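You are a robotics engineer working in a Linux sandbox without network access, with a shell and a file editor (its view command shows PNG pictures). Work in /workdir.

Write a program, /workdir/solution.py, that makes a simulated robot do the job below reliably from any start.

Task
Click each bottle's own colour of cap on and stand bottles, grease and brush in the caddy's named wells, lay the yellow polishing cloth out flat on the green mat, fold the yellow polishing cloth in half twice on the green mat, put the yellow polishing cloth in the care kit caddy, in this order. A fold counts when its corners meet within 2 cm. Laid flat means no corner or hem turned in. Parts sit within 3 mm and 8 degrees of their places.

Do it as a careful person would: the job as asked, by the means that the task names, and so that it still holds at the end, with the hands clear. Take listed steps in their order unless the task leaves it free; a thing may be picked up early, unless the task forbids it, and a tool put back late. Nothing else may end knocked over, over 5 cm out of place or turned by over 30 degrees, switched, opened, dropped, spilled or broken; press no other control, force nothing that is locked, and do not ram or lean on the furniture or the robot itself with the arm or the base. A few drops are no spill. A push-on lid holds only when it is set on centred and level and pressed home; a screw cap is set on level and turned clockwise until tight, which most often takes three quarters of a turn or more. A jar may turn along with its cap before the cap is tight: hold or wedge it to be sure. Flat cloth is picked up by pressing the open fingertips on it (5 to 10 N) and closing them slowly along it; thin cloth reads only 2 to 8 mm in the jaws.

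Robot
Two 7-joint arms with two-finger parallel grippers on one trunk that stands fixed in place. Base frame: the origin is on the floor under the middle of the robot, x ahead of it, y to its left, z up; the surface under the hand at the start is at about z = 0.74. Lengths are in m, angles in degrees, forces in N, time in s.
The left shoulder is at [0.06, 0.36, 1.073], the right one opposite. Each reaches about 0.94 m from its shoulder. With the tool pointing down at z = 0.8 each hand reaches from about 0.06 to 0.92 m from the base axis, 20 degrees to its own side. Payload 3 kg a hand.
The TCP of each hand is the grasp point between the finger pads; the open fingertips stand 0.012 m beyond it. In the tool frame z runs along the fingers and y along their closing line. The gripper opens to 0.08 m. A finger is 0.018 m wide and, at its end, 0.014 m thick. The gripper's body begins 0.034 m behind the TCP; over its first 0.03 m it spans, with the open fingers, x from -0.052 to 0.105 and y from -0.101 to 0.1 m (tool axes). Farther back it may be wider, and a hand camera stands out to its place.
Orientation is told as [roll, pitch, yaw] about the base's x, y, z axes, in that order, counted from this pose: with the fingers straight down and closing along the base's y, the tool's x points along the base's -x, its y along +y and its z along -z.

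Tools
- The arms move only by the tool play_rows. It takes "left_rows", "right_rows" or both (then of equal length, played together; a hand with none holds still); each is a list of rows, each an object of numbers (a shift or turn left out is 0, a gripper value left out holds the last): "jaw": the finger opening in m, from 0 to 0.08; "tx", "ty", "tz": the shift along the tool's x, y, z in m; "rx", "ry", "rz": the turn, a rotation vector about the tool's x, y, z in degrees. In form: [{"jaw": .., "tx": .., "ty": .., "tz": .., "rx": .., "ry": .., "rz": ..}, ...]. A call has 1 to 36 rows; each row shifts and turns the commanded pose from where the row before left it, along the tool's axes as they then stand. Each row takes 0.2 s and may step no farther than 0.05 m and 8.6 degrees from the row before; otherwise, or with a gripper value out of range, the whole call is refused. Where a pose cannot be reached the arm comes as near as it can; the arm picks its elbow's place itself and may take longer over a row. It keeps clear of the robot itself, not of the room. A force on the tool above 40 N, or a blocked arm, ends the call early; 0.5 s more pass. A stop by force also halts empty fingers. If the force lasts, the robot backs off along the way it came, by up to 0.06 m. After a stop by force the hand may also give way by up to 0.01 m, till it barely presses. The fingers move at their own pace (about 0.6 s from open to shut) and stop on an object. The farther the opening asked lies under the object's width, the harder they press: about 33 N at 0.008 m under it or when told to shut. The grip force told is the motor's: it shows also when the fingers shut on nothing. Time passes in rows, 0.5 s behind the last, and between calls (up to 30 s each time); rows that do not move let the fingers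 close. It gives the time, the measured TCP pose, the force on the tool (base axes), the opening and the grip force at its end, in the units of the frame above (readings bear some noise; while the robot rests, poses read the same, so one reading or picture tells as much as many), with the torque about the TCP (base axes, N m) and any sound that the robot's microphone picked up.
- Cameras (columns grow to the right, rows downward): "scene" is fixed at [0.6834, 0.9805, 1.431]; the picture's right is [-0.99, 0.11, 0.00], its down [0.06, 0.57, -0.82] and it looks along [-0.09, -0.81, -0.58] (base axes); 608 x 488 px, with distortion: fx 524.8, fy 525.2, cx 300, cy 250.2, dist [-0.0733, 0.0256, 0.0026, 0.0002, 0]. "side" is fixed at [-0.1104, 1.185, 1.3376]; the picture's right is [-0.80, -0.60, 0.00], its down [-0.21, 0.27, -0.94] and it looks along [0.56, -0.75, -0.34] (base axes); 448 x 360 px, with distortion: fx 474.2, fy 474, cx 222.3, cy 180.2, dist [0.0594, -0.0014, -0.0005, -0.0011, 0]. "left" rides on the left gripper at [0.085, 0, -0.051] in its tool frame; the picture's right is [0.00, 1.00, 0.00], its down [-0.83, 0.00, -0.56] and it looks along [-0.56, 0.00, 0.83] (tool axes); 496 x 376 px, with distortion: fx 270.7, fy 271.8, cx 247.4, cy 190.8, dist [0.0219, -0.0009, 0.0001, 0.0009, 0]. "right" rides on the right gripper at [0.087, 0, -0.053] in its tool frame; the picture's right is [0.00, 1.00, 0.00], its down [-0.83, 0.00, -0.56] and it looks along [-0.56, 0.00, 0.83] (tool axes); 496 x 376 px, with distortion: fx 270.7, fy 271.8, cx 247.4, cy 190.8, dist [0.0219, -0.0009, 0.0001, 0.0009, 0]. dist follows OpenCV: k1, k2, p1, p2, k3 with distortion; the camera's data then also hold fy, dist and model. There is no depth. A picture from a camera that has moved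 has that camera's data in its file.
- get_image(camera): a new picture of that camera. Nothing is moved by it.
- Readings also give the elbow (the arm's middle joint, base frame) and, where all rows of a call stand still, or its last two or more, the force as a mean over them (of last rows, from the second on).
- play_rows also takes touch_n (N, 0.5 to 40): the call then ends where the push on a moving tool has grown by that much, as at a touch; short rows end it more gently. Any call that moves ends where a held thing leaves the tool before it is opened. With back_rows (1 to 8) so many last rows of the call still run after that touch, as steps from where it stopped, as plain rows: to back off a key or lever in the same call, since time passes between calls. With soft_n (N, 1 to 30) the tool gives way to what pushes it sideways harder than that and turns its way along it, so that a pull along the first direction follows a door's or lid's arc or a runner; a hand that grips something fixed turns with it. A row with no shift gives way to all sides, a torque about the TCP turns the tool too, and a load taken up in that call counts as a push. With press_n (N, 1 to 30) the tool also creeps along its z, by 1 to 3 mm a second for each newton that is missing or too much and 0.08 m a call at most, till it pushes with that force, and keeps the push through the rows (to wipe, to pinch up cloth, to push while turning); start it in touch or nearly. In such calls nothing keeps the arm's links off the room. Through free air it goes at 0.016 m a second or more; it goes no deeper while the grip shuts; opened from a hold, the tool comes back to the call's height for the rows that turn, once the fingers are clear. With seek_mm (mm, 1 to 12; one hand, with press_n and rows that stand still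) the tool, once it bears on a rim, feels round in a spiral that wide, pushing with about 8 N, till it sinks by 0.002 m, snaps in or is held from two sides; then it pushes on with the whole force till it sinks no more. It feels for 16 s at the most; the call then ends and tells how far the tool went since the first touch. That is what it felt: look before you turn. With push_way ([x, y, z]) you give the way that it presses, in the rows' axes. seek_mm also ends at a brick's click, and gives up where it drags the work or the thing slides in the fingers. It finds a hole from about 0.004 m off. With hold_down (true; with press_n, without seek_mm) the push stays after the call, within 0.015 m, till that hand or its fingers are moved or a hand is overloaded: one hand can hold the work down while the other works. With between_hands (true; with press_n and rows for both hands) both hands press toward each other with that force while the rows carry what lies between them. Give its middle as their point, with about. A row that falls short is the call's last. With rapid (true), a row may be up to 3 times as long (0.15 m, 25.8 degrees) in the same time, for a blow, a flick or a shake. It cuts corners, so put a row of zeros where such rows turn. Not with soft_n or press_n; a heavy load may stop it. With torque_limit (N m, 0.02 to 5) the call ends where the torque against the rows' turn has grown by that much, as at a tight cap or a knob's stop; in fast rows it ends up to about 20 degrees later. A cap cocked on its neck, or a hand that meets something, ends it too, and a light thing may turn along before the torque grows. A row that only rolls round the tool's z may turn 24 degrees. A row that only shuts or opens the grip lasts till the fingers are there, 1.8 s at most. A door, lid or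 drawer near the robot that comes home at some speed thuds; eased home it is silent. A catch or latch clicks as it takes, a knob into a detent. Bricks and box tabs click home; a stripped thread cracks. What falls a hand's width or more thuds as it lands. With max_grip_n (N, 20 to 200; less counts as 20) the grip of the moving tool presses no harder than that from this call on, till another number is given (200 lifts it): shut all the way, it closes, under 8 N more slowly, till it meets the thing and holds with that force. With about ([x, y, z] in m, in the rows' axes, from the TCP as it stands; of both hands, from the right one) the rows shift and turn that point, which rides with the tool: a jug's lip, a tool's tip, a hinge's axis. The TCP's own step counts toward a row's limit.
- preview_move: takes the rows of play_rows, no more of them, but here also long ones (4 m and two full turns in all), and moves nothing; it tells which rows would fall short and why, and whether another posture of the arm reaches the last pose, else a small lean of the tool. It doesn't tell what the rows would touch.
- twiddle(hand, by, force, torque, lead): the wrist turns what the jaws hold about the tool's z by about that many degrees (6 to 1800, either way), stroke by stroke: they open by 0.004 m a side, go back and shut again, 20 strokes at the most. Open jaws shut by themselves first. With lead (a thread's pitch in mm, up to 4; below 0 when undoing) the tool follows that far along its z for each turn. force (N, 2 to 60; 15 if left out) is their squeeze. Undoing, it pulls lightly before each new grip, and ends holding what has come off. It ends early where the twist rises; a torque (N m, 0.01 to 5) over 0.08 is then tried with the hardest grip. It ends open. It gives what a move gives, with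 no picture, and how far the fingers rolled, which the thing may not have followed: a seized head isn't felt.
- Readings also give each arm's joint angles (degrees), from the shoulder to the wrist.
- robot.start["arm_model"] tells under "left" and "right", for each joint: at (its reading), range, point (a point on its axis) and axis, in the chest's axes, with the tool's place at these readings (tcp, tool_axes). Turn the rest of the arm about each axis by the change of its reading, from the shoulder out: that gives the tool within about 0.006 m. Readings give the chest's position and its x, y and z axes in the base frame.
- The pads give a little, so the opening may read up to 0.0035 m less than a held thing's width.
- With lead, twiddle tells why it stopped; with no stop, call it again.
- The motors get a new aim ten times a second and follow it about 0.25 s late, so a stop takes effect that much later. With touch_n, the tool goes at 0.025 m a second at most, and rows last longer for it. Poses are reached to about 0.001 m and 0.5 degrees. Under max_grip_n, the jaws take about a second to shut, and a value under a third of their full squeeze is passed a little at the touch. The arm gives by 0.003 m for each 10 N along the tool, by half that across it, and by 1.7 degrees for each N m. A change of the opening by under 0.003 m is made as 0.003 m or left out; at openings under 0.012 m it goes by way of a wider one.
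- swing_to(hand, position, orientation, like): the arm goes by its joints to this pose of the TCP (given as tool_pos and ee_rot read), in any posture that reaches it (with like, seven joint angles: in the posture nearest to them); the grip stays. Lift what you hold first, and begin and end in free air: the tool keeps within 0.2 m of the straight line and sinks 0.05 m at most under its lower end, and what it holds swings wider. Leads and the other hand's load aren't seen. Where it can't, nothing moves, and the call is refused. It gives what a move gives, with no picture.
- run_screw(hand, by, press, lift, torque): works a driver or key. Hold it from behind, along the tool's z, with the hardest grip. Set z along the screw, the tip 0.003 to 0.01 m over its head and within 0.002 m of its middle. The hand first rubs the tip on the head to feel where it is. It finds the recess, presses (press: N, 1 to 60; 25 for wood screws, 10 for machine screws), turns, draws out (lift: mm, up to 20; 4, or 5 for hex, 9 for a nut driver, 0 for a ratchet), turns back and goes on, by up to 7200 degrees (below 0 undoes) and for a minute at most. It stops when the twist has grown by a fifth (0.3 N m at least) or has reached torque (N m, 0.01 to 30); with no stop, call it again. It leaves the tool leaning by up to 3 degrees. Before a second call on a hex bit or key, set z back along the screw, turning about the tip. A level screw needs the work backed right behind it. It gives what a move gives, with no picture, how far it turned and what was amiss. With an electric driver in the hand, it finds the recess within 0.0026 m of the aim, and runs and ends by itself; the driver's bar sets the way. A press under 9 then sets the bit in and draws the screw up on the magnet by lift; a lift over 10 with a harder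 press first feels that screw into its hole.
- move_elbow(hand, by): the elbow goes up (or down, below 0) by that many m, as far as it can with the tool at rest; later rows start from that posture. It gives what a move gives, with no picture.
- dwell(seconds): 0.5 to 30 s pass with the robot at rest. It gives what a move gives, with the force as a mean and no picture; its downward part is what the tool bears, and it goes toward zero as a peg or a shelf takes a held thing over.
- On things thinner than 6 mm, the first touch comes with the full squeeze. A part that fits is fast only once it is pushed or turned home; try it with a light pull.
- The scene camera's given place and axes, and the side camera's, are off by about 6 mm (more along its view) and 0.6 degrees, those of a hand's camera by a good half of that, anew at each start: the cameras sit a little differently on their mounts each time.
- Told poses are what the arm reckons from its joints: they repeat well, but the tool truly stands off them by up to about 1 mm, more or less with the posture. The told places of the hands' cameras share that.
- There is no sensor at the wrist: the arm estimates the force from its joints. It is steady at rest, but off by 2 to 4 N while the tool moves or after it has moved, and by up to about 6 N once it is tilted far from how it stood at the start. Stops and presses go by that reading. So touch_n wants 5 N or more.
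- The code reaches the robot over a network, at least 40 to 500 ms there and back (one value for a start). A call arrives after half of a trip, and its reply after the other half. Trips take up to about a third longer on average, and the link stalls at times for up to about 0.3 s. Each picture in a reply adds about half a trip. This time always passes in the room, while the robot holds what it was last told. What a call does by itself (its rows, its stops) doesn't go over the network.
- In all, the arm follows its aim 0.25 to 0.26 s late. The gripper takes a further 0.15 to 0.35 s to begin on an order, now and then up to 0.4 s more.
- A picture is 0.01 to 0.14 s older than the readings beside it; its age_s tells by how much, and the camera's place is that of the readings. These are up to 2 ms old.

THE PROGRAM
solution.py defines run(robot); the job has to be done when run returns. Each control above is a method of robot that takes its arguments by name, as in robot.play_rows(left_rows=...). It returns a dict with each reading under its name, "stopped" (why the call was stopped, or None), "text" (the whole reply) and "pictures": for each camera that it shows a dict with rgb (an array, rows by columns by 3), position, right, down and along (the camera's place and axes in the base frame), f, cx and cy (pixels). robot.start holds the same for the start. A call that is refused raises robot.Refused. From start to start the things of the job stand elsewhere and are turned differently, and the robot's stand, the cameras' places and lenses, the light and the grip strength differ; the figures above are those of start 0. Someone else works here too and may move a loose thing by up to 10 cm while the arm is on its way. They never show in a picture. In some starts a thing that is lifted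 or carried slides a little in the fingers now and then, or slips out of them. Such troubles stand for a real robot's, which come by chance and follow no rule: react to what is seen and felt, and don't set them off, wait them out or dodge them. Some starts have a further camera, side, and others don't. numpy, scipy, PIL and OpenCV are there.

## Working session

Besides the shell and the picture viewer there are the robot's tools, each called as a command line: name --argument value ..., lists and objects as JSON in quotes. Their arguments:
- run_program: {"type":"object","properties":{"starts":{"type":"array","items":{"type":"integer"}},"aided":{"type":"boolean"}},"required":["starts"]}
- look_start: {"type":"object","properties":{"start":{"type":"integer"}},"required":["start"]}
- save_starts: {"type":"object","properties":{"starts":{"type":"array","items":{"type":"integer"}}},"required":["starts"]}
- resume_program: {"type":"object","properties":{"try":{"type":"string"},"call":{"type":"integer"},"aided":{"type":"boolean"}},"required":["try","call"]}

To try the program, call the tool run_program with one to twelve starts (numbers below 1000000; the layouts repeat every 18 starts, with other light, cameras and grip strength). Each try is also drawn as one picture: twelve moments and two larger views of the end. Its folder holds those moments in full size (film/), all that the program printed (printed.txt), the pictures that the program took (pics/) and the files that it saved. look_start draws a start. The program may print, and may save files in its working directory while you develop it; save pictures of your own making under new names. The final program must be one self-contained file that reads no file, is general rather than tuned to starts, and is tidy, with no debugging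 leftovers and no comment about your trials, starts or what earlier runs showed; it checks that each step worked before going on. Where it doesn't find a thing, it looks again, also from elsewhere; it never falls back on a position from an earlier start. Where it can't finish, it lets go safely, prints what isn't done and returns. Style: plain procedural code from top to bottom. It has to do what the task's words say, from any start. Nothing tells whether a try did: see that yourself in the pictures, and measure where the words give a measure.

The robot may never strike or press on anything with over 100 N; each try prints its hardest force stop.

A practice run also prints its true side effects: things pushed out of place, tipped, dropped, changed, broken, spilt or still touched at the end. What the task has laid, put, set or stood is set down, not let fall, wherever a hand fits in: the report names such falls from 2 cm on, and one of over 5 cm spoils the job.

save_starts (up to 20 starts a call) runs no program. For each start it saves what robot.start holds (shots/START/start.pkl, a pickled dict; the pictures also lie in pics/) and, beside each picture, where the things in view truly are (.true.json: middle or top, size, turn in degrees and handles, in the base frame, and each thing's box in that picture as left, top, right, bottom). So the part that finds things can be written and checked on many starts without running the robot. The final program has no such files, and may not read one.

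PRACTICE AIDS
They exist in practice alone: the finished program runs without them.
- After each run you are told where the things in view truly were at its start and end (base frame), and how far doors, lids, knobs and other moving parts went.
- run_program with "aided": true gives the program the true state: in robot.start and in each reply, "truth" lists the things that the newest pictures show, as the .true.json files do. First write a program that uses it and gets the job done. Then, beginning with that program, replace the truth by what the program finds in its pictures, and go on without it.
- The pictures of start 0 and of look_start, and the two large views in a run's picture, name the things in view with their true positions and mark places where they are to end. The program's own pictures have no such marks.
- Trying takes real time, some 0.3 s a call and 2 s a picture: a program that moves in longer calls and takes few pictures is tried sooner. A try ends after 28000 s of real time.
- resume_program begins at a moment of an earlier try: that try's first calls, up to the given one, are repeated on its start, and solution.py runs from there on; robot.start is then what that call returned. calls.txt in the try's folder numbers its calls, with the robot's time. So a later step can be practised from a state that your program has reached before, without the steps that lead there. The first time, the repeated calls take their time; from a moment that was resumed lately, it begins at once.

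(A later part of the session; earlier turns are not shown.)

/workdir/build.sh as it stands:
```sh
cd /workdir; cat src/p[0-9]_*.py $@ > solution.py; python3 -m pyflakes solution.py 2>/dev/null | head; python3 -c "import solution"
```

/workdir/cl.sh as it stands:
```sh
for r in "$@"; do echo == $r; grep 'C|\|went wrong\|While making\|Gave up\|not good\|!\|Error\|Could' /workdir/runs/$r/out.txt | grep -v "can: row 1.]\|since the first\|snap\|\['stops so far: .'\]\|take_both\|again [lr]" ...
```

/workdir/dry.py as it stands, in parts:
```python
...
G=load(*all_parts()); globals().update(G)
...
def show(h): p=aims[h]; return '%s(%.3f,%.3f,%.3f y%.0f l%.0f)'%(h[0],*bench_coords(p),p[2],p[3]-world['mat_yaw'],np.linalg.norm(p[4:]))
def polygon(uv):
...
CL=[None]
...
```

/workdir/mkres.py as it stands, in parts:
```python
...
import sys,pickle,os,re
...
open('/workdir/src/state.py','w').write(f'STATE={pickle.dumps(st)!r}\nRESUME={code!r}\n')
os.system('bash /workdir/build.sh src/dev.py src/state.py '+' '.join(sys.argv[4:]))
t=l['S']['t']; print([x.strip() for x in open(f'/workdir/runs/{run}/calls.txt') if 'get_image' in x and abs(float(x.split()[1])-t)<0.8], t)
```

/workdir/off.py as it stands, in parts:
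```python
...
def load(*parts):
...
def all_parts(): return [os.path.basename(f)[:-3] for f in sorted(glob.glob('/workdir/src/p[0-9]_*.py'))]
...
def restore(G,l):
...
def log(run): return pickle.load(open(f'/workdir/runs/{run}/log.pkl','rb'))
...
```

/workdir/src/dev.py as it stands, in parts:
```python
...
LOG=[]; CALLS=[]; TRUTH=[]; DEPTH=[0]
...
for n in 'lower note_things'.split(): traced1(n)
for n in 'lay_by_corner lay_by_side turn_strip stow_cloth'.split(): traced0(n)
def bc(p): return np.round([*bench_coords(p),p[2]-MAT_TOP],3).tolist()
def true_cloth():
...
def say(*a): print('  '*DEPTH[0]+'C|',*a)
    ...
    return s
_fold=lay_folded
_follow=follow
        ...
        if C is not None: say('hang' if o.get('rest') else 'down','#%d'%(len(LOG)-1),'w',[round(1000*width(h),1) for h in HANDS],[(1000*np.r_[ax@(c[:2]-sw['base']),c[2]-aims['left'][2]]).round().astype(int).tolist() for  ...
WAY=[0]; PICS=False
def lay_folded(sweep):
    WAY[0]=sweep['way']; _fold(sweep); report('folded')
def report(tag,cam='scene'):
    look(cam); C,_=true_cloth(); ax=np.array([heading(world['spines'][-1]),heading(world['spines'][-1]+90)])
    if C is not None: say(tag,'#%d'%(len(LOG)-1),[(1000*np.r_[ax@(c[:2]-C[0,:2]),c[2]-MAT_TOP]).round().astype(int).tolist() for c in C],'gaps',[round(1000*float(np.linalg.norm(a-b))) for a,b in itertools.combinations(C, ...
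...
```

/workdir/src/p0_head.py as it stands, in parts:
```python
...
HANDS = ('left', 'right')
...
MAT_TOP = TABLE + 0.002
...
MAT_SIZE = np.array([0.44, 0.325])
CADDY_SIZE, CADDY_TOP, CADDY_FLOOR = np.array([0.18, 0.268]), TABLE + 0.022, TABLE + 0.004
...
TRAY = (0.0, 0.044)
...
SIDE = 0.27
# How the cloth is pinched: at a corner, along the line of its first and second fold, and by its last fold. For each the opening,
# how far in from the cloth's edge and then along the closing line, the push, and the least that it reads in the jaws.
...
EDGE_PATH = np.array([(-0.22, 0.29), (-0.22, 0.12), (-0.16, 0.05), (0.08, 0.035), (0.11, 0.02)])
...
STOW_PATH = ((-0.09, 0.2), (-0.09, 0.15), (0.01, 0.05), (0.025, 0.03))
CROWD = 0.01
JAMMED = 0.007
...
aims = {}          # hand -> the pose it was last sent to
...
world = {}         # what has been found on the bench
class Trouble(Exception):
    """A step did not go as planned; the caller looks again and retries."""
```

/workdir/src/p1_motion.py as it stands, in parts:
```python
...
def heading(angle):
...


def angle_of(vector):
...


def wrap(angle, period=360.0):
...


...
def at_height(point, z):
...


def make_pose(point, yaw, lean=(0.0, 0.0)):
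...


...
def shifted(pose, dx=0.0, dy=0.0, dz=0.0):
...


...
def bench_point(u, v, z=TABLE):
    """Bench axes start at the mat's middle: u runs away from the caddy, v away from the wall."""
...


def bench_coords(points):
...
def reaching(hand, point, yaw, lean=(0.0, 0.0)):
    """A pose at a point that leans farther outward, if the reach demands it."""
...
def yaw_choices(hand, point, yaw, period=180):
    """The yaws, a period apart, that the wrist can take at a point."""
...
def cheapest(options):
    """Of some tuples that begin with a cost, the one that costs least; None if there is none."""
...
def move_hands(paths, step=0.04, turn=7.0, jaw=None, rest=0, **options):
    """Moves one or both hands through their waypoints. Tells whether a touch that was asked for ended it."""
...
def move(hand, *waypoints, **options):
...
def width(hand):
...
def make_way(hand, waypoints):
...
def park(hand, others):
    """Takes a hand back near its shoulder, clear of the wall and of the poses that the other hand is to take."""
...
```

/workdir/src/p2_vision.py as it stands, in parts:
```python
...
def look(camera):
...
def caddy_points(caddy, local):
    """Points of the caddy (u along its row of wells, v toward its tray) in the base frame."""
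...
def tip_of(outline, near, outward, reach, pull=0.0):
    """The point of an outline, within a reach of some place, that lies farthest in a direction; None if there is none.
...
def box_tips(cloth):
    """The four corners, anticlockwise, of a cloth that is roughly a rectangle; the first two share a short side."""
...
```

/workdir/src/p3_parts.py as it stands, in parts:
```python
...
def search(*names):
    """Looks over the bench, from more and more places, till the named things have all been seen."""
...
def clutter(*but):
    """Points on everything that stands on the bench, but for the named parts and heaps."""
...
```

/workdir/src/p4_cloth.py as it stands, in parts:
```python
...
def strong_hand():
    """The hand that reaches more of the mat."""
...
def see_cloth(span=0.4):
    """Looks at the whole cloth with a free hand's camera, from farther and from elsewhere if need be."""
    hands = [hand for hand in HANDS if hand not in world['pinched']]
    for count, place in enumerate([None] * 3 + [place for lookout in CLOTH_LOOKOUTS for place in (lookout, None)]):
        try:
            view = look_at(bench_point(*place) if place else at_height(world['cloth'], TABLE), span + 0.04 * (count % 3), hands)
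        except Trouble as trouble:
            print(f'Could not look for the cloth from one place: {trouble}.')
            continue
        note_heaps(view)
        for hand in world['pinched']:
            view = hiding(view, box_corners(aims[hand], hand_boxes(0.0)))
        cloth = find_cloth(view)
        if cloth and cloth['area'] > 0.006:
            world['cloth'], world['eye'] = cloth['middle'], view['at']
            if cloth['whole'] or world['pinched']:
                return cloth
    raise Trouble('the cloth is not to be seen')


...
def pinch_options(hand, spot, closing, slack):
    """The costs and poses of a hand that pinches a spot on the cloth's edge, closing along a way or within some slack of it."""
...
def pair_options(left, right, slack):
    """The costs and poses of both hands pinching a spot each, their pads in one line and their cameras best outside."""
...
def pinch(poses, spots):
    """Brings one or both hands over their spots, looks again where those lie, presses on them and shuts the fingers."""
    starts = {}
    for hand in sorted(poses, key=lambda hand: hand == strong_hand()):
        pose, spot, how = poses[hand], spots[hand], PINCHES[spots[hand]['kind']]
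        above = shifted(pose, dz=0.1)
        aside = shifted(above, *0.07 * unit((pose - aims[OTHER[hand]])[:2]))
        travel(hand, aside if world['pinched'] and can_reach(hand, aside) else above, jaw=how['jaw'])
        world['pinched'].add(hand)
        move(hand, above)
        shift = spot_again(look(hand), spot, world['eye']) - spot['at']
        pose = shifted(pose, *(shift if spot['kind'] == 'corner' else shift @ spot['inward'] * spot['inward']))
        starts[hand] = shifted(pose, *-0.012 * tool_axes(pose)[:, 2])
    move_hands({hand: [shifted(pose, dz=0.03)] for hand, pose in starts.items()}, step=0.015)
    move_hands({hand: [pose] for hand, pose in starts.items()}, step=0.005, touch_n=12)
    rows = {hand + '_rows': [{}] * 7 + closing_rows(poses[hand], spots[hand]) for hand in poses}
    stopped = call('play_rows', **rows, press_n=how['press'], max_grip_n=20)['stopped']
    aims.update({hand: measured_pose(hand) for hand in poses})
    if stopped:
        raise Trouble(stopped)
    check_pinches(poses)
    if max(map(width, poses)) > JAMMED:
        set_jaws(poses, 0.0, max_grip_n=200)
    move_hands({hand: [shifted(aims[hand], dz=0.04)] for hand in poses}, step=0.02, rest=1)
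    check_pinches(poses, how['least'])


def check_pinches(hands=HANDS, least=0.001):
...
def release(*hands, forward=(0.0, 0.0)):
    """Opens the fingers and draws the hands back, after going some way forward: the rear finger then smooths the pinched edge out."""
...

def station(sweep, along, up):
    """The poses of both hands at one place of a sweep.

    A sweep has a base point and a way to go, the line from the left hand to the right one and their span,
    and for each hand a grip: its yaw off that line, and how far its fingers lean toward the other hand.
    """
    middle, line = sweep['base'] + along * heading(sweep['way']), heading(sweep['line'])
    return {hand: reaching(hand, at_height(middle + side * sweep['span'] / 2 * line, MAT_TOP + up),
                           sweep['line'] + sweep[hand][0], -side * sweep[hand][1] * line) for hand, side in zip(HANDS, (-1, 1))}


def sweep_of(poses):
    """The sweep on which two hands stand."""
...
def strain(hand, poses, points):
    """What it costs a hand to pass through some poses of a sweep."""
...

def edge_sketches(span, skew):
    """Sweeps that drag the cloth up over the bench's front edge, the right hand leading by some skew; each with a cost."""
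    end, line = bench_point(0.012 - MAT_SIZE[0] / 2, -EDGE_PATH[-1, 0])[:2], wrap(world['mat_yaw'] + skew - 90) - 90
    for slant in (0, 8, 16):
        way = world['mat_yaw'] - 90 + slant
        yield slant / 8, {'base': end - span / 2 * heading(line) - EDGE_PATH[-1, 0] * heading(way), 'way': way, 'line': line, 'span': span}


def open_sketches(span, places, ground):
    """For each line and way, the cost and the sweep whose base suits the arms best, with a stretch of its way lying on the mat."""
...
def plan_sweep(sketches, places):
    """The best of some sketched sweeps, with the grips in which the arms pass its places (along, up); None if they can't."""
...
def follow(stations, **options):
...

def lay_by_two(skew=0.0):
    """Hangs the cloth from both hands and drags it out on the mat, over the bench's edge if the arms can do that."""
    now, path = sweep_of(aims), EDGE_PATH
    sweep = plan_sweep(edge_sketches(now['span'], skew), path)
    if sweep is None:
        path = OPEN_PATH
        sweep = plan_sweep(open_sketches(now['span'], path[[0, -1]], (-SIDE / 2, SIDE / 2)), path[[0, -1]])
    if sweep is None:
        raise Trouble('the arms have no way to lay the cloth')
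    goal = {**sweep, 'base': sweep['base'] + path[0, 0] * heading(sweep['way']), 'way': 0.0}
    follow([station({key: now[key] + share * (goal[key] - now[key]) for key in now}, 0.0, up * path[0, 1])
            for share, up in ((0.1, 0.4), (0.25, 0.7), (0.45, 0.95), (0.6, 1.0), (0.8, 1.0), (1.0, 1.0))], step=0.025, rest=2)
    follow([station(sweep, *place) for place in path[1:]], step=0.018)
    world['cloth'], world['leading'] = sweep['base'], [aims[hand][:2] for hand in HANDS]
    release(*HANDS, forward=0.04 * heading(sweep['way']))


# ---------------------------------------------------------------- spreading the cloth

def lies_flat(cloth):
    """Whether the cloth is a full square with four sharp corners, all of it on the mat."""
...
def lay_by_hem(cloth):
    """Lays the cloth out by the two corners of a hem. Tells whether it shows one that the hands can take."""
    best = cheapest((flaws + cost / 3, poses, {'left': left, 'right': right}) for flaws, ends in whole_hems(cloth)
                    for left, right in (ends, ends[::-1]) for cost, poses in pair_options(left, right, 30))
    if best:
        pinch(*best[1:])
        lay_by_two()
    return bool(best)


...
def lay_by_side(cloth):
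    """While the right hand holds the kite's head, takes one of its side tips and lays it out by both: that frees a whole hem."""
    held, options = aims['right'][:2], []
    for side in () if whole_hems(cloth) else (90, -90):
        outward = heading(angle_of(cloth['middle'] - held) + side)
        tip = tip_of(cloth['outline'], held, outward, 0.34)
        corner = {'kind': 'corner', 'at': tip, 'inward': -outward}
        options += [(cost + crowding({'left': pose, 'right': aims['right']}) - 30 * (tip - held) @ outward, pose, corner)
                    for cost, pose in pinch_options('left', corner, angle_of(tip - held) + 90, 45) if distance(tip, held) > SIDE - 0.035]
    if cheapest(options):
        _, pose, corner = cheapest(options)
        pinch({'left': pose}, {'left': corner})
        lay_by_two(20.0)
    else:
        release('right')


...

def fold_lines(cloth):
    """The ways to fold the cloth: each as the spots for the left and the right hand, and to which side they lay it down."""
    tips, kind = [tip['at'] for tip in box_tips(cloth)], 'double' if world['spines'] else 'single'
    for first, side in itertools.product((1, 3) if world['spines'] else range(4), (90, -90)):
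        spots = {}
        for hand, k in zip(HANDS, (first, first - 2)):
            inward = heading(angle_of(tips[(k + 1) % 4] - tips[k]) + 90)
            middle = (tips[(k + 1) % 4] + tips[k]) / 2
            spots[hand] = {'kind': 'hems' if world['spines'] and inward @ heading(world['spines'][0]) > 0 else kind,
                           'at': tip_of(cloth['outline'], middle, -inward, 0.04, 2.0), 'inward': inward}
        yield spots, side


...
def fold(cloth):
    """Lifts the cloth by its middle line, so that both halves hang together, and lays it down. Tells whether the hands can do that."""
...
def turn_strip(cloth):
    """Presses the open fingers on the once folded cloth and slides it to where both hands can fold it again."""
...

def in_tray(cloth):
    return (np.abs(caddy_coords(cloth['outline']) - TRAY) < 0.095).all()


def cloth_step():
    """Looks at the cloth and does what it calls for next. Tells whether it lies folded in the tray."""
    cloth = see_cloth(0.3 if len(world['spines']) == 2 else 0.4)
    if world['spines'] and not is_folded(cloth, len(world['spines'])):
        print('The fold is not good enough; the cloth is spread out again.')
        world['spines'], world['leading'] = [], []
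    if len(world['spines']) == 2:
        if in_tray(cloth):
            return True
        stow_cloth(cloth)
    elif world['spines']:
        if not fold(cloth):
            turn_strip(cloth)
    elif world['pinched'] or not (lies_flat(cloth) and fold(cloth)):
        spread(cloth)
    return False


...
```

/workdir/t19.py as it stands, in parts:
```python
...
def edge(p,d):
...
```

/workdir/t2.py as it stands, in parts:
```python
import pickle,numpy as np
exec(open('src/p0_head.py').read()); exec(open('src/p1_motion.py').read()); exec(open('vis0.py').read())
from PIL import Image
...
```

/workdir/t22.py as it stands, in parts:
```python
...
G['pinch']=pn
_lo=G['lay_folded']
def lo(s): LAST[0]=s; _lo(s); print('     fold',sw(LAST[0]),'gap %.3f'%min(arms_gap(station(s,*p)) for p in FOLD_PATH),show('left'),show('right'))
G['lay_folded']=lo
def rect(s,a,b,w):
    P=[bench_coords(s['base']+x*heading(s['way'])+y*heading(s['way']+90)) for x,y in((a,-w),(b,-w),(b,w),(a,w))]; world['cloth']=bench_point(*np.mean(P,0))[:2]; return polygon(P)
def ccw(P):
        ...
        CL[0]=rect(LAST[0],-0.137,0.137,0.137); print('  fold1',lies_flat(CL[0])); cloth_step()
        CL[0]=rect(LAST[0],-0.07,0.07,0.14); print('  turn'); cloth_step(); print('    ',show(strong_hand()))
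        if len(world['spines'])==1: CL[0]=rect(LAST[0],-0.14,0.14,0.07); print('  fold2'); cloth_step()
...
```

```bash
cd /workdir && python3 - <<'E'
p='src/p0_head.py'; s=open(p).read()
a=s.index("# How the cloth is pinched"); b=s.index("CROWD = 0.01")
s=s[:a]+'''# How the cloth is pinched: at a corner, at the middle of a hem, at the middle of its first fold, and by its second fold. For each the
# opening, how far in from the cloth's edge and then along the closing line, the push, and the least that it reads in the jaws.
PINCHES = {'corner': {'jaw': 0.038, 'inset': 0.0105, 'depth': 0.019, 'press': 8, 'least': 0.001},
           'hem': {'jaw': 0.044, 'inset': 0.012, 'depth': 0.0, 'press': 8, 'least': 0.001},
           'centre': {'jaw': 0.044, 'inset': 0.014, 'depth': 0.0, 'press': 8, 'least': 0.001},
           'spine': {'jaw': 0.06, 'inset': 0.028, 'depth': 0.0, 'press': 10, 'least': 0.002}}
# The ways on which the hands lay the cloth: how far past the place that it is to lie on, how high, and how far the fingers lean.
# Two hands lay it whole or halved, from in front of the bench or else from over it. One hand lays it by a corner or by its centre.
TWO_HAND_PATHS = {
    'whole': (np.array([(-0.22, 0.29, 0), (-0.22, 0.12, 0), (-0.16, 0.05, 0), (0.08, 0.035, 0), (0.11, 0.02, 0)]),
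              np.array([(-0.2, 0.3, 0), (-0.2, 0.265, 0), (-0.12, 0.24, 0), (-0.04, 0.19, 0), (0.04, 0.11, 0), (0.09, 0.04, 0), (0.11, 0.02, 0)])),
    'halved': (np.array([(-0.21, 0.17, 0), (-0.21, 0.06, 0), (-0.17, 0.035, 0), (0.02, 0.02, 0)]),
               np.array([(-0.15, 0.165, 30), (-0.1, 0.125, 30), (-0.03, 0.1, 30), (0.05, 0.04, 20), (0.06, 0.022, 5)]))}
KITE_PATH = np.array([(-0.22, 0.42), (-0.23, 0.3), (-0.23, 0.12), (-0.16, 0.05), (0.14, 0.028)])
CENTRE_PATH = ((-0.225, 0.21, 35), (-0.225, 0.07, 35), (-0.17, 0.04, 35), (0.04, 0.03, 25))
STOW_PATH = ((-0.2, 0.04), (-0.12, 0.046), (-0.06, 0.046), (0.005, 0.04), (0.025, 0.027))
'''+s[b:]
open(p,'w').write(s)
p='src/p4_cloth.py'; s=open(p).read()
s=s.replace('''def station(sweep, along, up):
    """The poses of both hands at one place of a sweep.
''','''def station(sweep, along, up, roll=0.0):
    """The poses of both hands at one place of a sweep, their fingers pointing back by some roll.
''').replace('''    middle, line = sweep['base'] + along * heading(sweep['way']), heading(sweep['line'])
    return {hand: reaching(hand, at_height(middle + side * sweep['span'] / 2 * line, MAT_TOP + up),
                           sweep['line'] + sweep[hand][0], -side * sweep[hand][1] * line) for hand, side in zip(HANDS, (-1, 1))}
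''','''    way, line = heading(sweep['way']), heading(sweep['line'])
    return {hand: reaching(hand, at_height(sweep['base'] + along * way + side * sweep['span'] / 2 * line, MAT_TOP + up),
                           sweep['line'] + sweep[hand][0], -side * sweep[hand][1] * line - roll * way) for hand, side in zip(HANDS, (-1, 1))}
''')
s=s.replace('''def edge_sketches(span, skew):
    """Sweeps that drag the cloth up over the bench's front edge, the right hand leading by some skew; each with a cost."""
    end, line = bench_point(0.012 - MAT_SIZE[0] / 2, -EDGE_PATH[-1, 0])[:2], wrap(world['mat_yaw'] + skew - 90) - 90
''','''def edge_sketches(span, skew, run):
    """Sweeps that drag the cloth up over the bench's front edge, the right hand leading by some skew; each with a cost."""
    end, line = bench_point(0.012 - MAT_SIZE[0] / 2, -run)[:2], wrap(world['mat_yaw'] + skew - 90) - 90
''').replace("- EDGE_PATH[-1, 0] * heading(way)","- run * heading(way)")
a=s.index("def lay_by_two"); b=s.index("# ---------------------------------------------------------------- spreading")
s=s[:a]+'''def lay_by_two(shape, skew=0.0):
    """Hangs the cloth from both hands and drags it out on the mat, over the bench's edge if the arms can do that. Gives the way."""
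    now, (path, open_path) = sweep_of(aims), TWO_HAND_PATHS[shape]
    sweep = plan_sweep(edge_sketches(now['span'], skew, path[-1, 0]), path)
    if sweep is None:
        path, half = open_path, SIDE / (2 if shape == 'whole' else 4)
        sweep = plan_sweep(open_sketches(now['span'], path[[0, -1]], (-half, half)), path[[0, -2, -1]])
    if sweep is None:
        raise Trouble('the arms have no way to lay the cloth')
    goal = {**sweep, 'base': sweep['base'] + path[0, 0] * heading(sweep['way']), 'way': 0.0}
    follow([station({key: now[key] + share * (goal[key] - now[key]) for key in now}, 0.0, up * path[0, 1])
            for share, up in ((0.1, 0.4), (0.25, 0.7), (0.45, 0.95), (0.6, 1.0), (0.8, 1.0))] + [station(sweep, *path[0])], step=0.022, rest=3)
    follow([station(sweep, *place) for place in path[1:]], step=0.015)
    world['cloth'], world['leading'] = sweep['base'], [aims[hand][:2] for hand in HANDS]
    release(*HANDS, forward=0.025 * heading(sweep['way']))
    return sweep['way']


'''+s[b:]
s=s.replace("        lay_by_two()\n","        lay_by_two('whole')\n").replace("lay_by_two(20.0)","lay_by_two('whole', 20.0)")
a=s.index("def fold_lines"); b=s.index("def in_tray")
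s=s[:a]+'''def side_middles(cloth, kind):
    """The middles of the four sides of a cloth that is roughly a rectangle, as spots to pinch."""
    tips = [tip['at'] for tip in box_tips(cloth)]
    return [{'kind': kind, 'at': tip_of(cloth['outline'], (a + b) / 2, -inward, 0.04, 2.0), 'inward': inward}
            for a, b in zip(tips, tips[1:] + tips[:1]) for inward in [heading(angle_of(b - a) + 90)]]


def last_fold(cloth, kind):
    """The middle of the fold that was made last."""
    return min(side_middles(cloth, kind), key=lambda spot: spot['inward'] @ heading(world['spines'][-1]))


def fold_once(cloth):
    """Lifts the cloth by its middle line, so that both halves hang together, and lays it down. Tells whether the hands can do that."""
    spots = side_middles(cloth, 'hem')
    best = cheapest((cost, poses, {'left': spots[k], 'right': spots[k - 2]})
                    for k in range(4) for cost, poses in pair_options(spots[k], spots[k - 2], 0))
    if best:
        pinch(*best[1:])
        world['spines'] = [lay_by_two('halved')]
    return bool(best)


def fold_twice(cloth):
    """Lifts the once folded cloth by its centre, so that all four corners hang together, and drags it up over the bench's edge."""
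    hand, spot, points, options = strong_hand(), last_fold(cloth, 'centre'), clutter('yellow', 'orange'), []
    for cost, pose in pinch_options(hand, spot, angle_of(spot['inward']) + 90, 0):
        for u, toward in itertools.product((-0.09, -0.11), (0, 180)):
            lean = heading(world['mat_yaw'] + toward)
            for yaw in yaw_choices(hand, bench_point(u, 0.0), pose[3] + angle_of(-lean) - angle_of(spot['inward']), 360):
                path = [reaching(hand, bench_point(u, -along, MAT_TOP + up), yaw, tilt * lean) for along, up, tilt in CENTRE_PATH]
                options.append((cost + abs(pose[4:] @ spot['inward'] - 18) / 4 + toward / 90 + abs(yaw - pose[3]) / 200
                                + strain(hand, path, points), pose, path, lean))
    if not cheapest(options):
        raise Trouble('the hand has no way to fold the cloth again')
    _, pose, path, lean = cheapest(options)
    make_way(hand, [pose, *path])
    pinch({hand: pose}, {hand: spot})
    move(hand, reaching(hand, at_height(aims[hand], path[0][2]), aims[hand][3], -CENTRE_PATH[0][2] * spot['inward']), step=0.012)
    move(hand, path[0], step=0.025, rest=5)
    move(hand, *path[1:], step=0.012)
    check_pinches([hand])
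    way = heading(world['mat_yaw'] - 90)
    release(hand, forward=0.025 * way)
    world['cloth'], world['spines'] = path[-1][:2] - 0.07 * way, [angle_of(way + lean), angle_of(way - lean)]


def stow_cloth(cloth):
    """Takes the folded cloth by its last fold and draws it, low so that its layers stay together, over the rim into the caddy's tray."""
    search('caddy')
    hand, spot, points, options = strong_hand(), last_fold(cloth, 'spine'), clutter('yellow'), []
    tray = caddy_points(world['caddy'], TRAY)
    way = world['mat_yaw'] + 180 + wrap(world['caddy'][2] - world['mat_yaw'], 90)
    for cost, pose in pinch_options(hand, spot, angle_of(spot['inward']), 0):
        yaw = pose[3] + wrap(way - angle_of(-spot['inward']))
        path = [reaching(hand, at_height(tray + along * heading(way), CADDY_FLOOR + up), yaw) for along, up in STOW_PATH]
        options.append((cost + strain(hand, path, points[points[:, 2] > CADDY_TOP]), pose, path))
    if not cheapest(options):
        raise Trouble('the hand has no way to bring the cloth into the tray')
    _, pose, path = cheapest(options)
    make_way(hand, [pose, *path])
    pinch({hand: pose}, {hand: spot})
    move(hand, *path, step=0.01, turn=4)
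    check_pinches([hand], PINCHES['spine']['least'])
    release(hand)
    world['cloth'], world['spines'] = tray, [spine + path[0][3] - pose[3] for spine in world['spines']]


'''+s[b:]
s=s.replace('''        if not fold(cloth):
            turn_strip(cloth)
    elif world['pinched'] or not (lies_flat(cloth) and fold(cloth)):''','''        fold_twice(cloth)
    elif world['pinched'] or not (lies_flat(cloth) and fold_once(cloth)):''')
s=s.replace("move_hands({hand: [shifted(aims[hand], dz=0.04)] for hand in poses}, step=0.02, rest=1)","move_hands({hand: [shifted(aims[hand], dz=0.03)] for hand in poses}, step=0.015, rest=1)")
open(p,'w').write(s)
p='src/dev.py'; s=open(p).read()
s=s.replace("'lay_by_corner lay_by_side turn_strip stow_cloth'","'lay_by_corner lay_by_side fold_once fold_twice stow_cloth'")
a=s.index("_fold=lay_folded"); b=s.index("def report")
s=s[:a]+"PICS=False\n"+s[b:]
open(p,'w').write(s)
p='t22.py'; s=open(p).read()
a=s.index("_lo=G['lay_folded']"); b=s.index("def rect")
s=s[:a]+s[b:]
a=s.index("        CL[0]=rect(LAST[0],-0.07,0.07,0.14)"); b=s.index("    except Trouble")
s=s[:a]+'''        x=(np.mean([bench_point(*p)[:2] for p in HELD.values()],0)-LAST[0]['base'])@heading(LAST[0]['way'])
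        CL[0]=rect(LAST[0],x-0.125,x+0.018,0.14); print('  fold2'); cloth_step(); print('    ',show(strong_hand()))
        a=HELD[strong_hand()]+[0,-0.03]; CL[0]=polygon(ccw([a,a+[0.103,0.103],a+[0,0.206],a+[-0.103,0.103]])); print('  stow',np.round(np.array(world['spines'])-world['mat_yaw'])); cloth_step(); print('    ',show(strong_hand()))
'''+s[b:]
open(p,'w').write(s)
E
bash build.sh; python3 t22.py ABCDE 2>&1 | grep -A30 "fold1\|==\|Trace" | awk '/==/{print;p=0} /fold1|Trace/{p=1} p' | cut -c1-200
```

```text
== A
  fold1 True
     pinch ['l(0.045,-0.001,0.786 y-180 l0)', 'r(-0.206,0.001,0.787 y-0 l6)']
     plan base [-0.083  0.   ] way -90 line -180 span 0.250 L[0. 0.] R[180.  18.] gap 0.034 lean [0, 18] 0.6s
  fold2
     pinch ['l(-0.083,-0.025,0.788 y-90 l18)']
     l(-0.111,-0.065,0.900 y0 l25)
  stow [ -45. -135.]
     pinch ['l(-0.121,0.001,0.786 y-45 l0)']
     l(-0.443,0.052,0.900 y-90 l0)
  time 6.0
== B
  fold1 True
     pinch ['l(0.045,-0.001,0.787 y-180 l6)', 'r(-0.206,-0.001,0.787 y0 l6)']
     plan base [-0.083  0.   ] way -90 line -180 span 0.250 L[0. 6.] R[180.  24.] gap 0.040 lean [6, 24] 0.5s
  fold2
     pinch ['l(-0.083,-0.025,0.788 y-90 l18)']
     l(-0.111,-0.065,0.900 y0 l25)
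  stow [ -45. -135.]
     pinch ['l(-0.121,0.001,0.786 y-45 l0)']
     l(-0.443,0.052,0.900 y-90 l0)
  time 6.2
== C
  fold1 True
     pinch ['l(0.045,-0.001,0.786 y-180 l0)', 'r(-0.206,0.001,0.788 y-0 l18)']
     plan base [-0.083  0.   ] way -90 line -180 span 0.251 L[0. 0.] R[180.   6.] gap 0.031 lean [0, 30] 0.6s
  fold2
     pinch ['l(-0.083,-0.025,0.788 y-90 l18)']
     l(-0.111,-0.065,0.900 y0 l25)
  stow [ -45. -135.]
     pinch ['l(-0.121,0.001,0.786 y-45 l0)']
     l(-0.443,0.052,0.900 y-90 l0)
  time 5.9
== D
  fold1 True
     pinch ['l(0.045,-0.001,0.786 y-180 l0)', 'r(-0.206,0.001,0.787 y-0 l6)']
     plan base [-0.083  0.   ] way -90 line -180 span 0.250 L[0. 0.] R[180.  24.] gap 0.041 lean [0, 24] 0.5s
  fold2
     pinch ['l(-0.083,-0.025,0.788 y-90 l18)']
     l(-0.111,-0.065,0.900 y0 l25)
  stow [ -45. -135.]
     pinch ['l(-0.121,0.001,0.786 y-45 l0)']
     l(-0.444,0.051,0.900 y-90 l0)
  time 5.8
== E
  fold1 True
     pinch ['l(-0.073,0.143,0.786 y-90 l0)', 'r(-0.075,-0.107,0.786 y90 l0)']
     no plan
     plan base [-0.146  0.018] way -0 line -90 span 0.250 L[0. 0.] R[180.   0.] gap 0.100 lean [30, 30] 1.6s
  fold2
     pinch ['r(-0.081,0.018,0.788 y0 l18)']
     r(-0.111,-0.065,0.900 y0 l25)
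  stow [ -45. -135.]
     pinch ['r(-0.122,0.002,0.786 y135 l0)']
     r(-0.443,0.051,0.900 y90 l0)
  time 12.1
```

```bash
cd /workdir && python3 mkres.py 054_start19 53 'for i in range(5):
    if cloth_step(): break'
```

```text
['223 435.8 s get_image'] 435.7
```

resume_program --try "054_start19" --call 223 --aided true

```text
start 19: the program ran to its end; ended at 572 s after 67 calls; force stops 0; side effects: none; picture: runs/067_start19/film.png
truly, at the start (base frame, m): oil bottle middle [0.608, 0.11, 0.784], turned -133.0 degrees; wash bottle middle [0.654, 0.0, 0.789], turned 94.0 degrees; grease tub middle [0.544, 0.149, 0.759], turned -122.0 degrees; chain brush middle [0.477, 0.229, 0.758], turned -60.0 degrees; bottle cap middle [0.408, 0.288, 0.75], turned -146.0 degrees; bottle cap middle [0.438, 0.323, 0.75], turned 42.0 degrees; yellow polishing cloth middle [0.632, -0.114, 0.755], its own corners [[0.617, -0.138, 0.741], [0.556, -0.068, 0.741], [0.617, -0.172, 0.759], [0.7, -0.228, 0.741]], 28% lying open; green mat top [0.709, 0.38, 0.742], turned 135.0 degrees; care kit caddy top [0.377, 0.121, 0.744], turned -135.0 degrees; care kit caddy middle [0.408, 0.09, 0.751], turned -135.0 degrees; orange t-shirt middle [0.799, 0.089, 0.762], its own corners (two of the hem, then the upper outer ends) [[0.818, 0.141, 0.743], [0.8, 0.082, 0.742], [0.732, 0.11, 0.741], [0.911, 0.039, 0.741]], the middle of its top edge [0.792, 0.032, 0.742], 22% lying open
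truly, at the end (base frame, m): oil bottle middle [0.523, 0.07, 0.788], turned -131.0 degrees; wash bottle middle [0.493, 0.04, 0.793], turned 109.0 degrees; grease tub middle [0.461, 0.006, 0.763], turned -164.0 degrees; chain brush middle [0.429, -0.026, 0.762], turned -134.0 degrees; bottle cap middle [0.523, 0.07, 0.826], turned -171.0 degrees; bottle cap middle [0.493, 0.04, 0.836], turned 56.0 degrees; yellow polishing cloth middle [0.378, 0.125, 0.751], its own corners [[0.355, 0.214, 0.75], [0.377, 0.216, 0.749], [0.377, 0.213, 0.747], [0.375, 0.215, 0.745]], 24% lying open; green mat top [0.709, 0.38, 0.742], turned 135.0 degrees; care kit caddy top [0.377, 0.121, 0.744], turned -135.0 degrees; care kit caddy middle [0.408, 0.09, 0.751], turned -135.0 degrees; orange t-shirt middle [0.799, 0.089, 0.762], its own corners (two of the hem, then the upper outer ends) [[0.818, 0.141, 0.743], [0.8, 0.082, 0.742], [0.732, 0.11, 0.741], [0.911, 0.039, 0.741]], the middle of its top edge [0.792, 0.032, 0.742], 22% lying open
```

```bash
cd /workdir && W=260 bash cl.sh 067_start19; cat t35.py; python3 t35.py 067_start19 5 300
```

```text
== 067_start19
see #2 t442 open 1.00 area 1.06 281x280 sides [273 276 276 272] off [3, 2, 1, 1] z [5 4 1 8] FLAT
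fold_once
pinch #5 l w2.6  r w2.6 
sweep span 0.255 base [-0.08  0.  ] way -90 line -180 L[0 0] R[180  24] gap 0.031
see #6 t492 open 0.51 area 0.54 281x144 gaps [6, 277, 277, 276, 277, 4]
fold_twice
pinch #8 l w4.1 
see #9 t538 open 0.28 area 0.28 152x148 gaps [18, 17, 11, 6, 9, 6]
stow_cloth
pinch #12 l w5.6 
see #13 t572 open 0.24 area 0.26 156x136 gaps [22, 22, 21, 4, 5, 3]
# top-down crops of the cloth at every see_cloth: t35.py RUN[,RUN] [cols] [size]
from off import *
import sys
G=load(*all_parts()); globals().update(G)
ims=[];tags=[]; S=int(sys.argv[3]) if len(sys.argv)>3 else 220
for run in sys.argv[1].split(','):
    run,*sel=run.split(':'); L=log(run)
    for k,l in enumerate(L):
        if 'see_cloth' not in l['by'] or (sel and not int(sel[0])<=k<int(sel[1])): continue
        v=restore(G,l); cl=find_cloth(v)
        if not cl: continue
        lo,hi=bench_coords(cl['outline']).min(0),bench_coords(cl['outline']).max(0)
        g=make_grid(bench_point(*(lo+hi)/2),world['mat_yaw'],0.185,0.185,0.37/S)[::-1]
        im=np.clip(from_above(v,g,CLOTH_LEVEL,'rgb')[0],0,255).astype(np.uint8).copy(); px=lambda p:tuple(int(x) for x in grid_cells(g,p[:2]))
        for c in cl['corners']:
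            if c['quality']>0.3: cv2.putText(im,'%d'%(10*c['quality']),px(c['at']-0.012*c['inward']),0,0.35,(255,255,255),1)
        t=[t for t in (l['truth'] or []) if t['name']=='yellow polishing cloth']
        for j,c in enumerate(t[0]['own_corners'] if t else []):
            p=px(on_level(v,project(v,np.array(c)),CLOTH_LEVEL)[0]); cv2.circle(im,p,3,(255,0,0),1); cv2.putText(im,str(j),(p[0]+3,p[1]+10),0,0.4,(0,0,255),1)
        ims.append(im); tags.append(f"{run[9:]}#{k}")
sheet(ims,int(sys.argv[2]) if len(sys.argv)>2 else 7,tags=tags)
```

View /workdir/v/a.png

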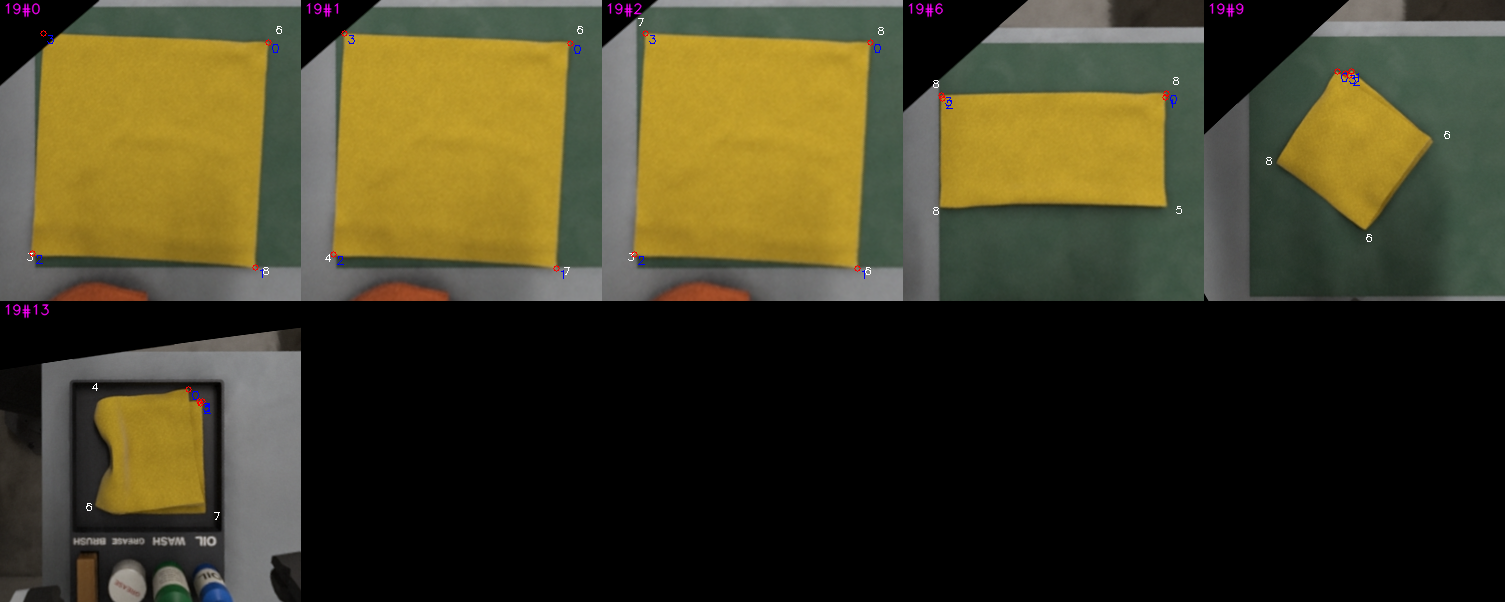

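```bash
cd /workdir && cat > t45.py <<'E'
# true corner offsets along the log: t45.py RUN a b
from off import *
import sys
G=load(*all_parts()); globals().update(G)
run=[r for r in os.listdir('runs') if r.startswith(sys.argv[1])][-1]; L=log(run)
for k,l in list(enumerate(L))[int(sys.argv[2]):int(sys.argv[3])]:
    restore(G,l); t=[t for t in l['truth'] or [] if t['name']=='yellow polishing cloth']
    if t:
        C=np.array(t[0]['own_corners']); B=np.c_[bench_coords(C),C[:,2]-MAT_TOP]*1000
        print(k,l['cam'],l['by'][-2:],B.round().astype(int).tolist(),[round(1000*float(np.linalg.norm(a-b))) for a,b in itertools.combinations(C,2)])
E
python3 t45.py 067 6 14; python3 t44.py 067:9,11,12,13 4 2 95
```

```text
6 left ['see_cloth', 'look_at'] [[60, 98, 5], [60, 93, 1], [-216, 93, 1], [-217, 96, 2]] [6, 277, 277, 276, 277, 4]
7 left ['pinch', 'pinch'] [[60, 98, 5], [60, 93, 1], [-216, 93, 1], [-217, 96, 2]] [6, 277, 277, 276, 277, 4]
8 scene ['pinch', 'held'] [[54, 81, 5], [54, 78, 1], [-210, 78, 1], [-210, 81, 2]] [5, 264, 264, 264, 264, 3]
9 left ['see_cloth', 'look_at'] [[-110, 117, 6], [-93, 117, 4], [-95, 112, 2], [-100, 115, 1]] [18, 17, 11, 6, 9, 6]
10 left ['search', 'look_at'] [[-110, 117, 6], [-93, 117, 4], [-95, 112, 2], [-100, 115, 1]] [18, 17, 11, 6, 9, 6]
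11 left ['pinch', 'pinch'] [[-110, 117, 6], [-93, 117, 4], [-95, 112, 2], [-100, 115, 1]] [18, 17, 11, 6, 9, 6]
12 scene ['pinch', 'held'] [[-113, 117, 9], [-94, 120, 4], [-96, 115, 2], [-103, 116, 1]] [20, 18, 13, 6, 10, 6]
13 left ['see_cloth', 'look_at'] [[-368, 132, 8], [-351, 118, 7], [-353, 116, 5], [-353, 119, 3]] [22, 22, 21, 4, 5, 3]
```

View /workdir/v/a.png

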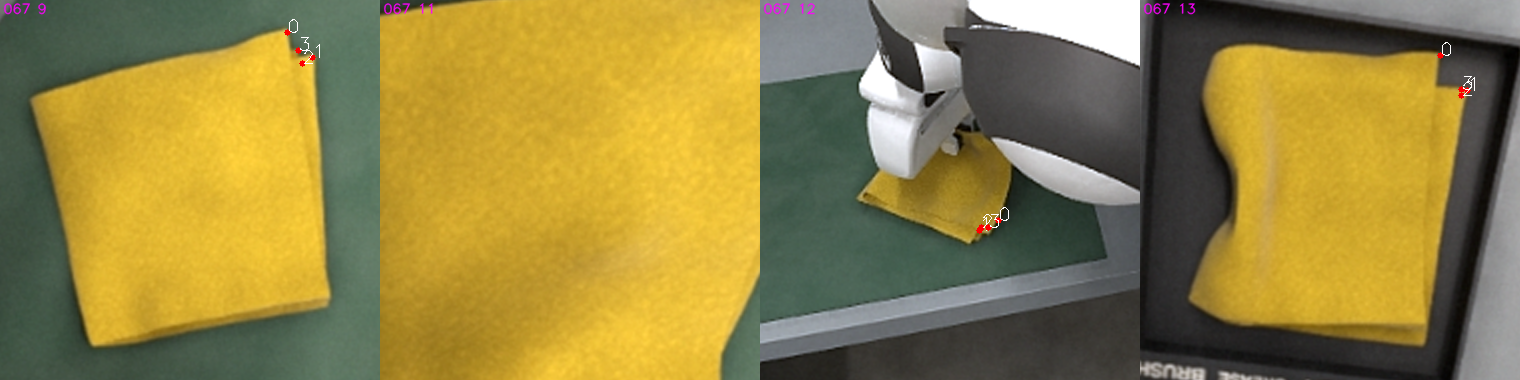

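```bash
cd /workdir && cat > src/exp7.py <<'E'

def rep1(tag,hand,way,lean):
    look('scene'); C,_=true_cloth(); ax=np.array([heading(way),-lean]); p=aims[hand]
    if C is not None: say(tag,'#%d'%(len(LOG)-1),'w %.1f'%(1000*width(hand)),[(1000*np.r_[ax@(c[:2]-p[:2]),c[2]-p[2]]).round().astype(int).tolist() for c in C],'max gap',max(round(1000*float(np.linalg.norm(a-b))) for a,b in itertools.combinations(C,2)))
def diamond(trials,t0=18,kind='centre',end=True):
    cloth=see_cloth(0.4); hand='left'; spot=last_fold(cloth,kind); inw=spot['inward']
    pose=cheapest([o for o in pinch_options(hand,spot,angle_of(inw)+90,0) if abs(o[1][4:]@inw-t0)<1])[1]
    park('right',[pose]); pinch({hand:pose},{hand:spot}); p=aims[hand].copy()
    move(hand,make_pose(at_height(p,MAT_TOP+0.21),p[3],-trials[0][1]*inw),step=0.012)
    for toward,t1,slant in trials:
        say('trial',toward,t1,slant)
        way=world['mat_yaw']-90; lean=heading(world['mat_yaw']+toward); yaw=yaw_choices(hand,bench_point(-0.11,0),p[3]+angle_of(-lean)-angle_of(inw),360)[0]
        st=lambda a,up,t:reaching(hand,bench_point(-0.11,-a,MAT_TOP+up)+[*(np.tan(np.radians(slant))*(a+0.08)*lean),0],yaw,t*lean)
        lo=0.04+max(t1-35,0)*0.0016
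        move(hand,make_pose(at_height(aims[hand][:2]-0.1*heading(way)*(aims[hand][2]<0.9),MAT_TOP+0.21),aims[hand][3],aims[hand][4:]),st(-0.225,0.21,t1),step=0.025,rest=5); rep1('hang',hand,way,lean)
        move(hand,st(-0.225,0.07,t1),st(-0.17,lo,t1),st(0.04,0.03,min(t1,25)),step=0.012); rep1('down',hand,way,lean)
    release(hand,forward=0.025*heading(way)); w=heading(way); world['spines']=[angle_of(w+lean),angle_of(w-lean)]; world['cloth']=bench_point(-0.11,0.04)[:2]; see_cloth(0.3)
E
python3 mkres.py 067_start19 6 'diamond([(0,35,0),(0,35,25),(0,48,0),(180,35,0),(180,22,0),(0,22,0)])' src/exp7.py
```

```text
['253 492.2 s get_image'] 492.2
```

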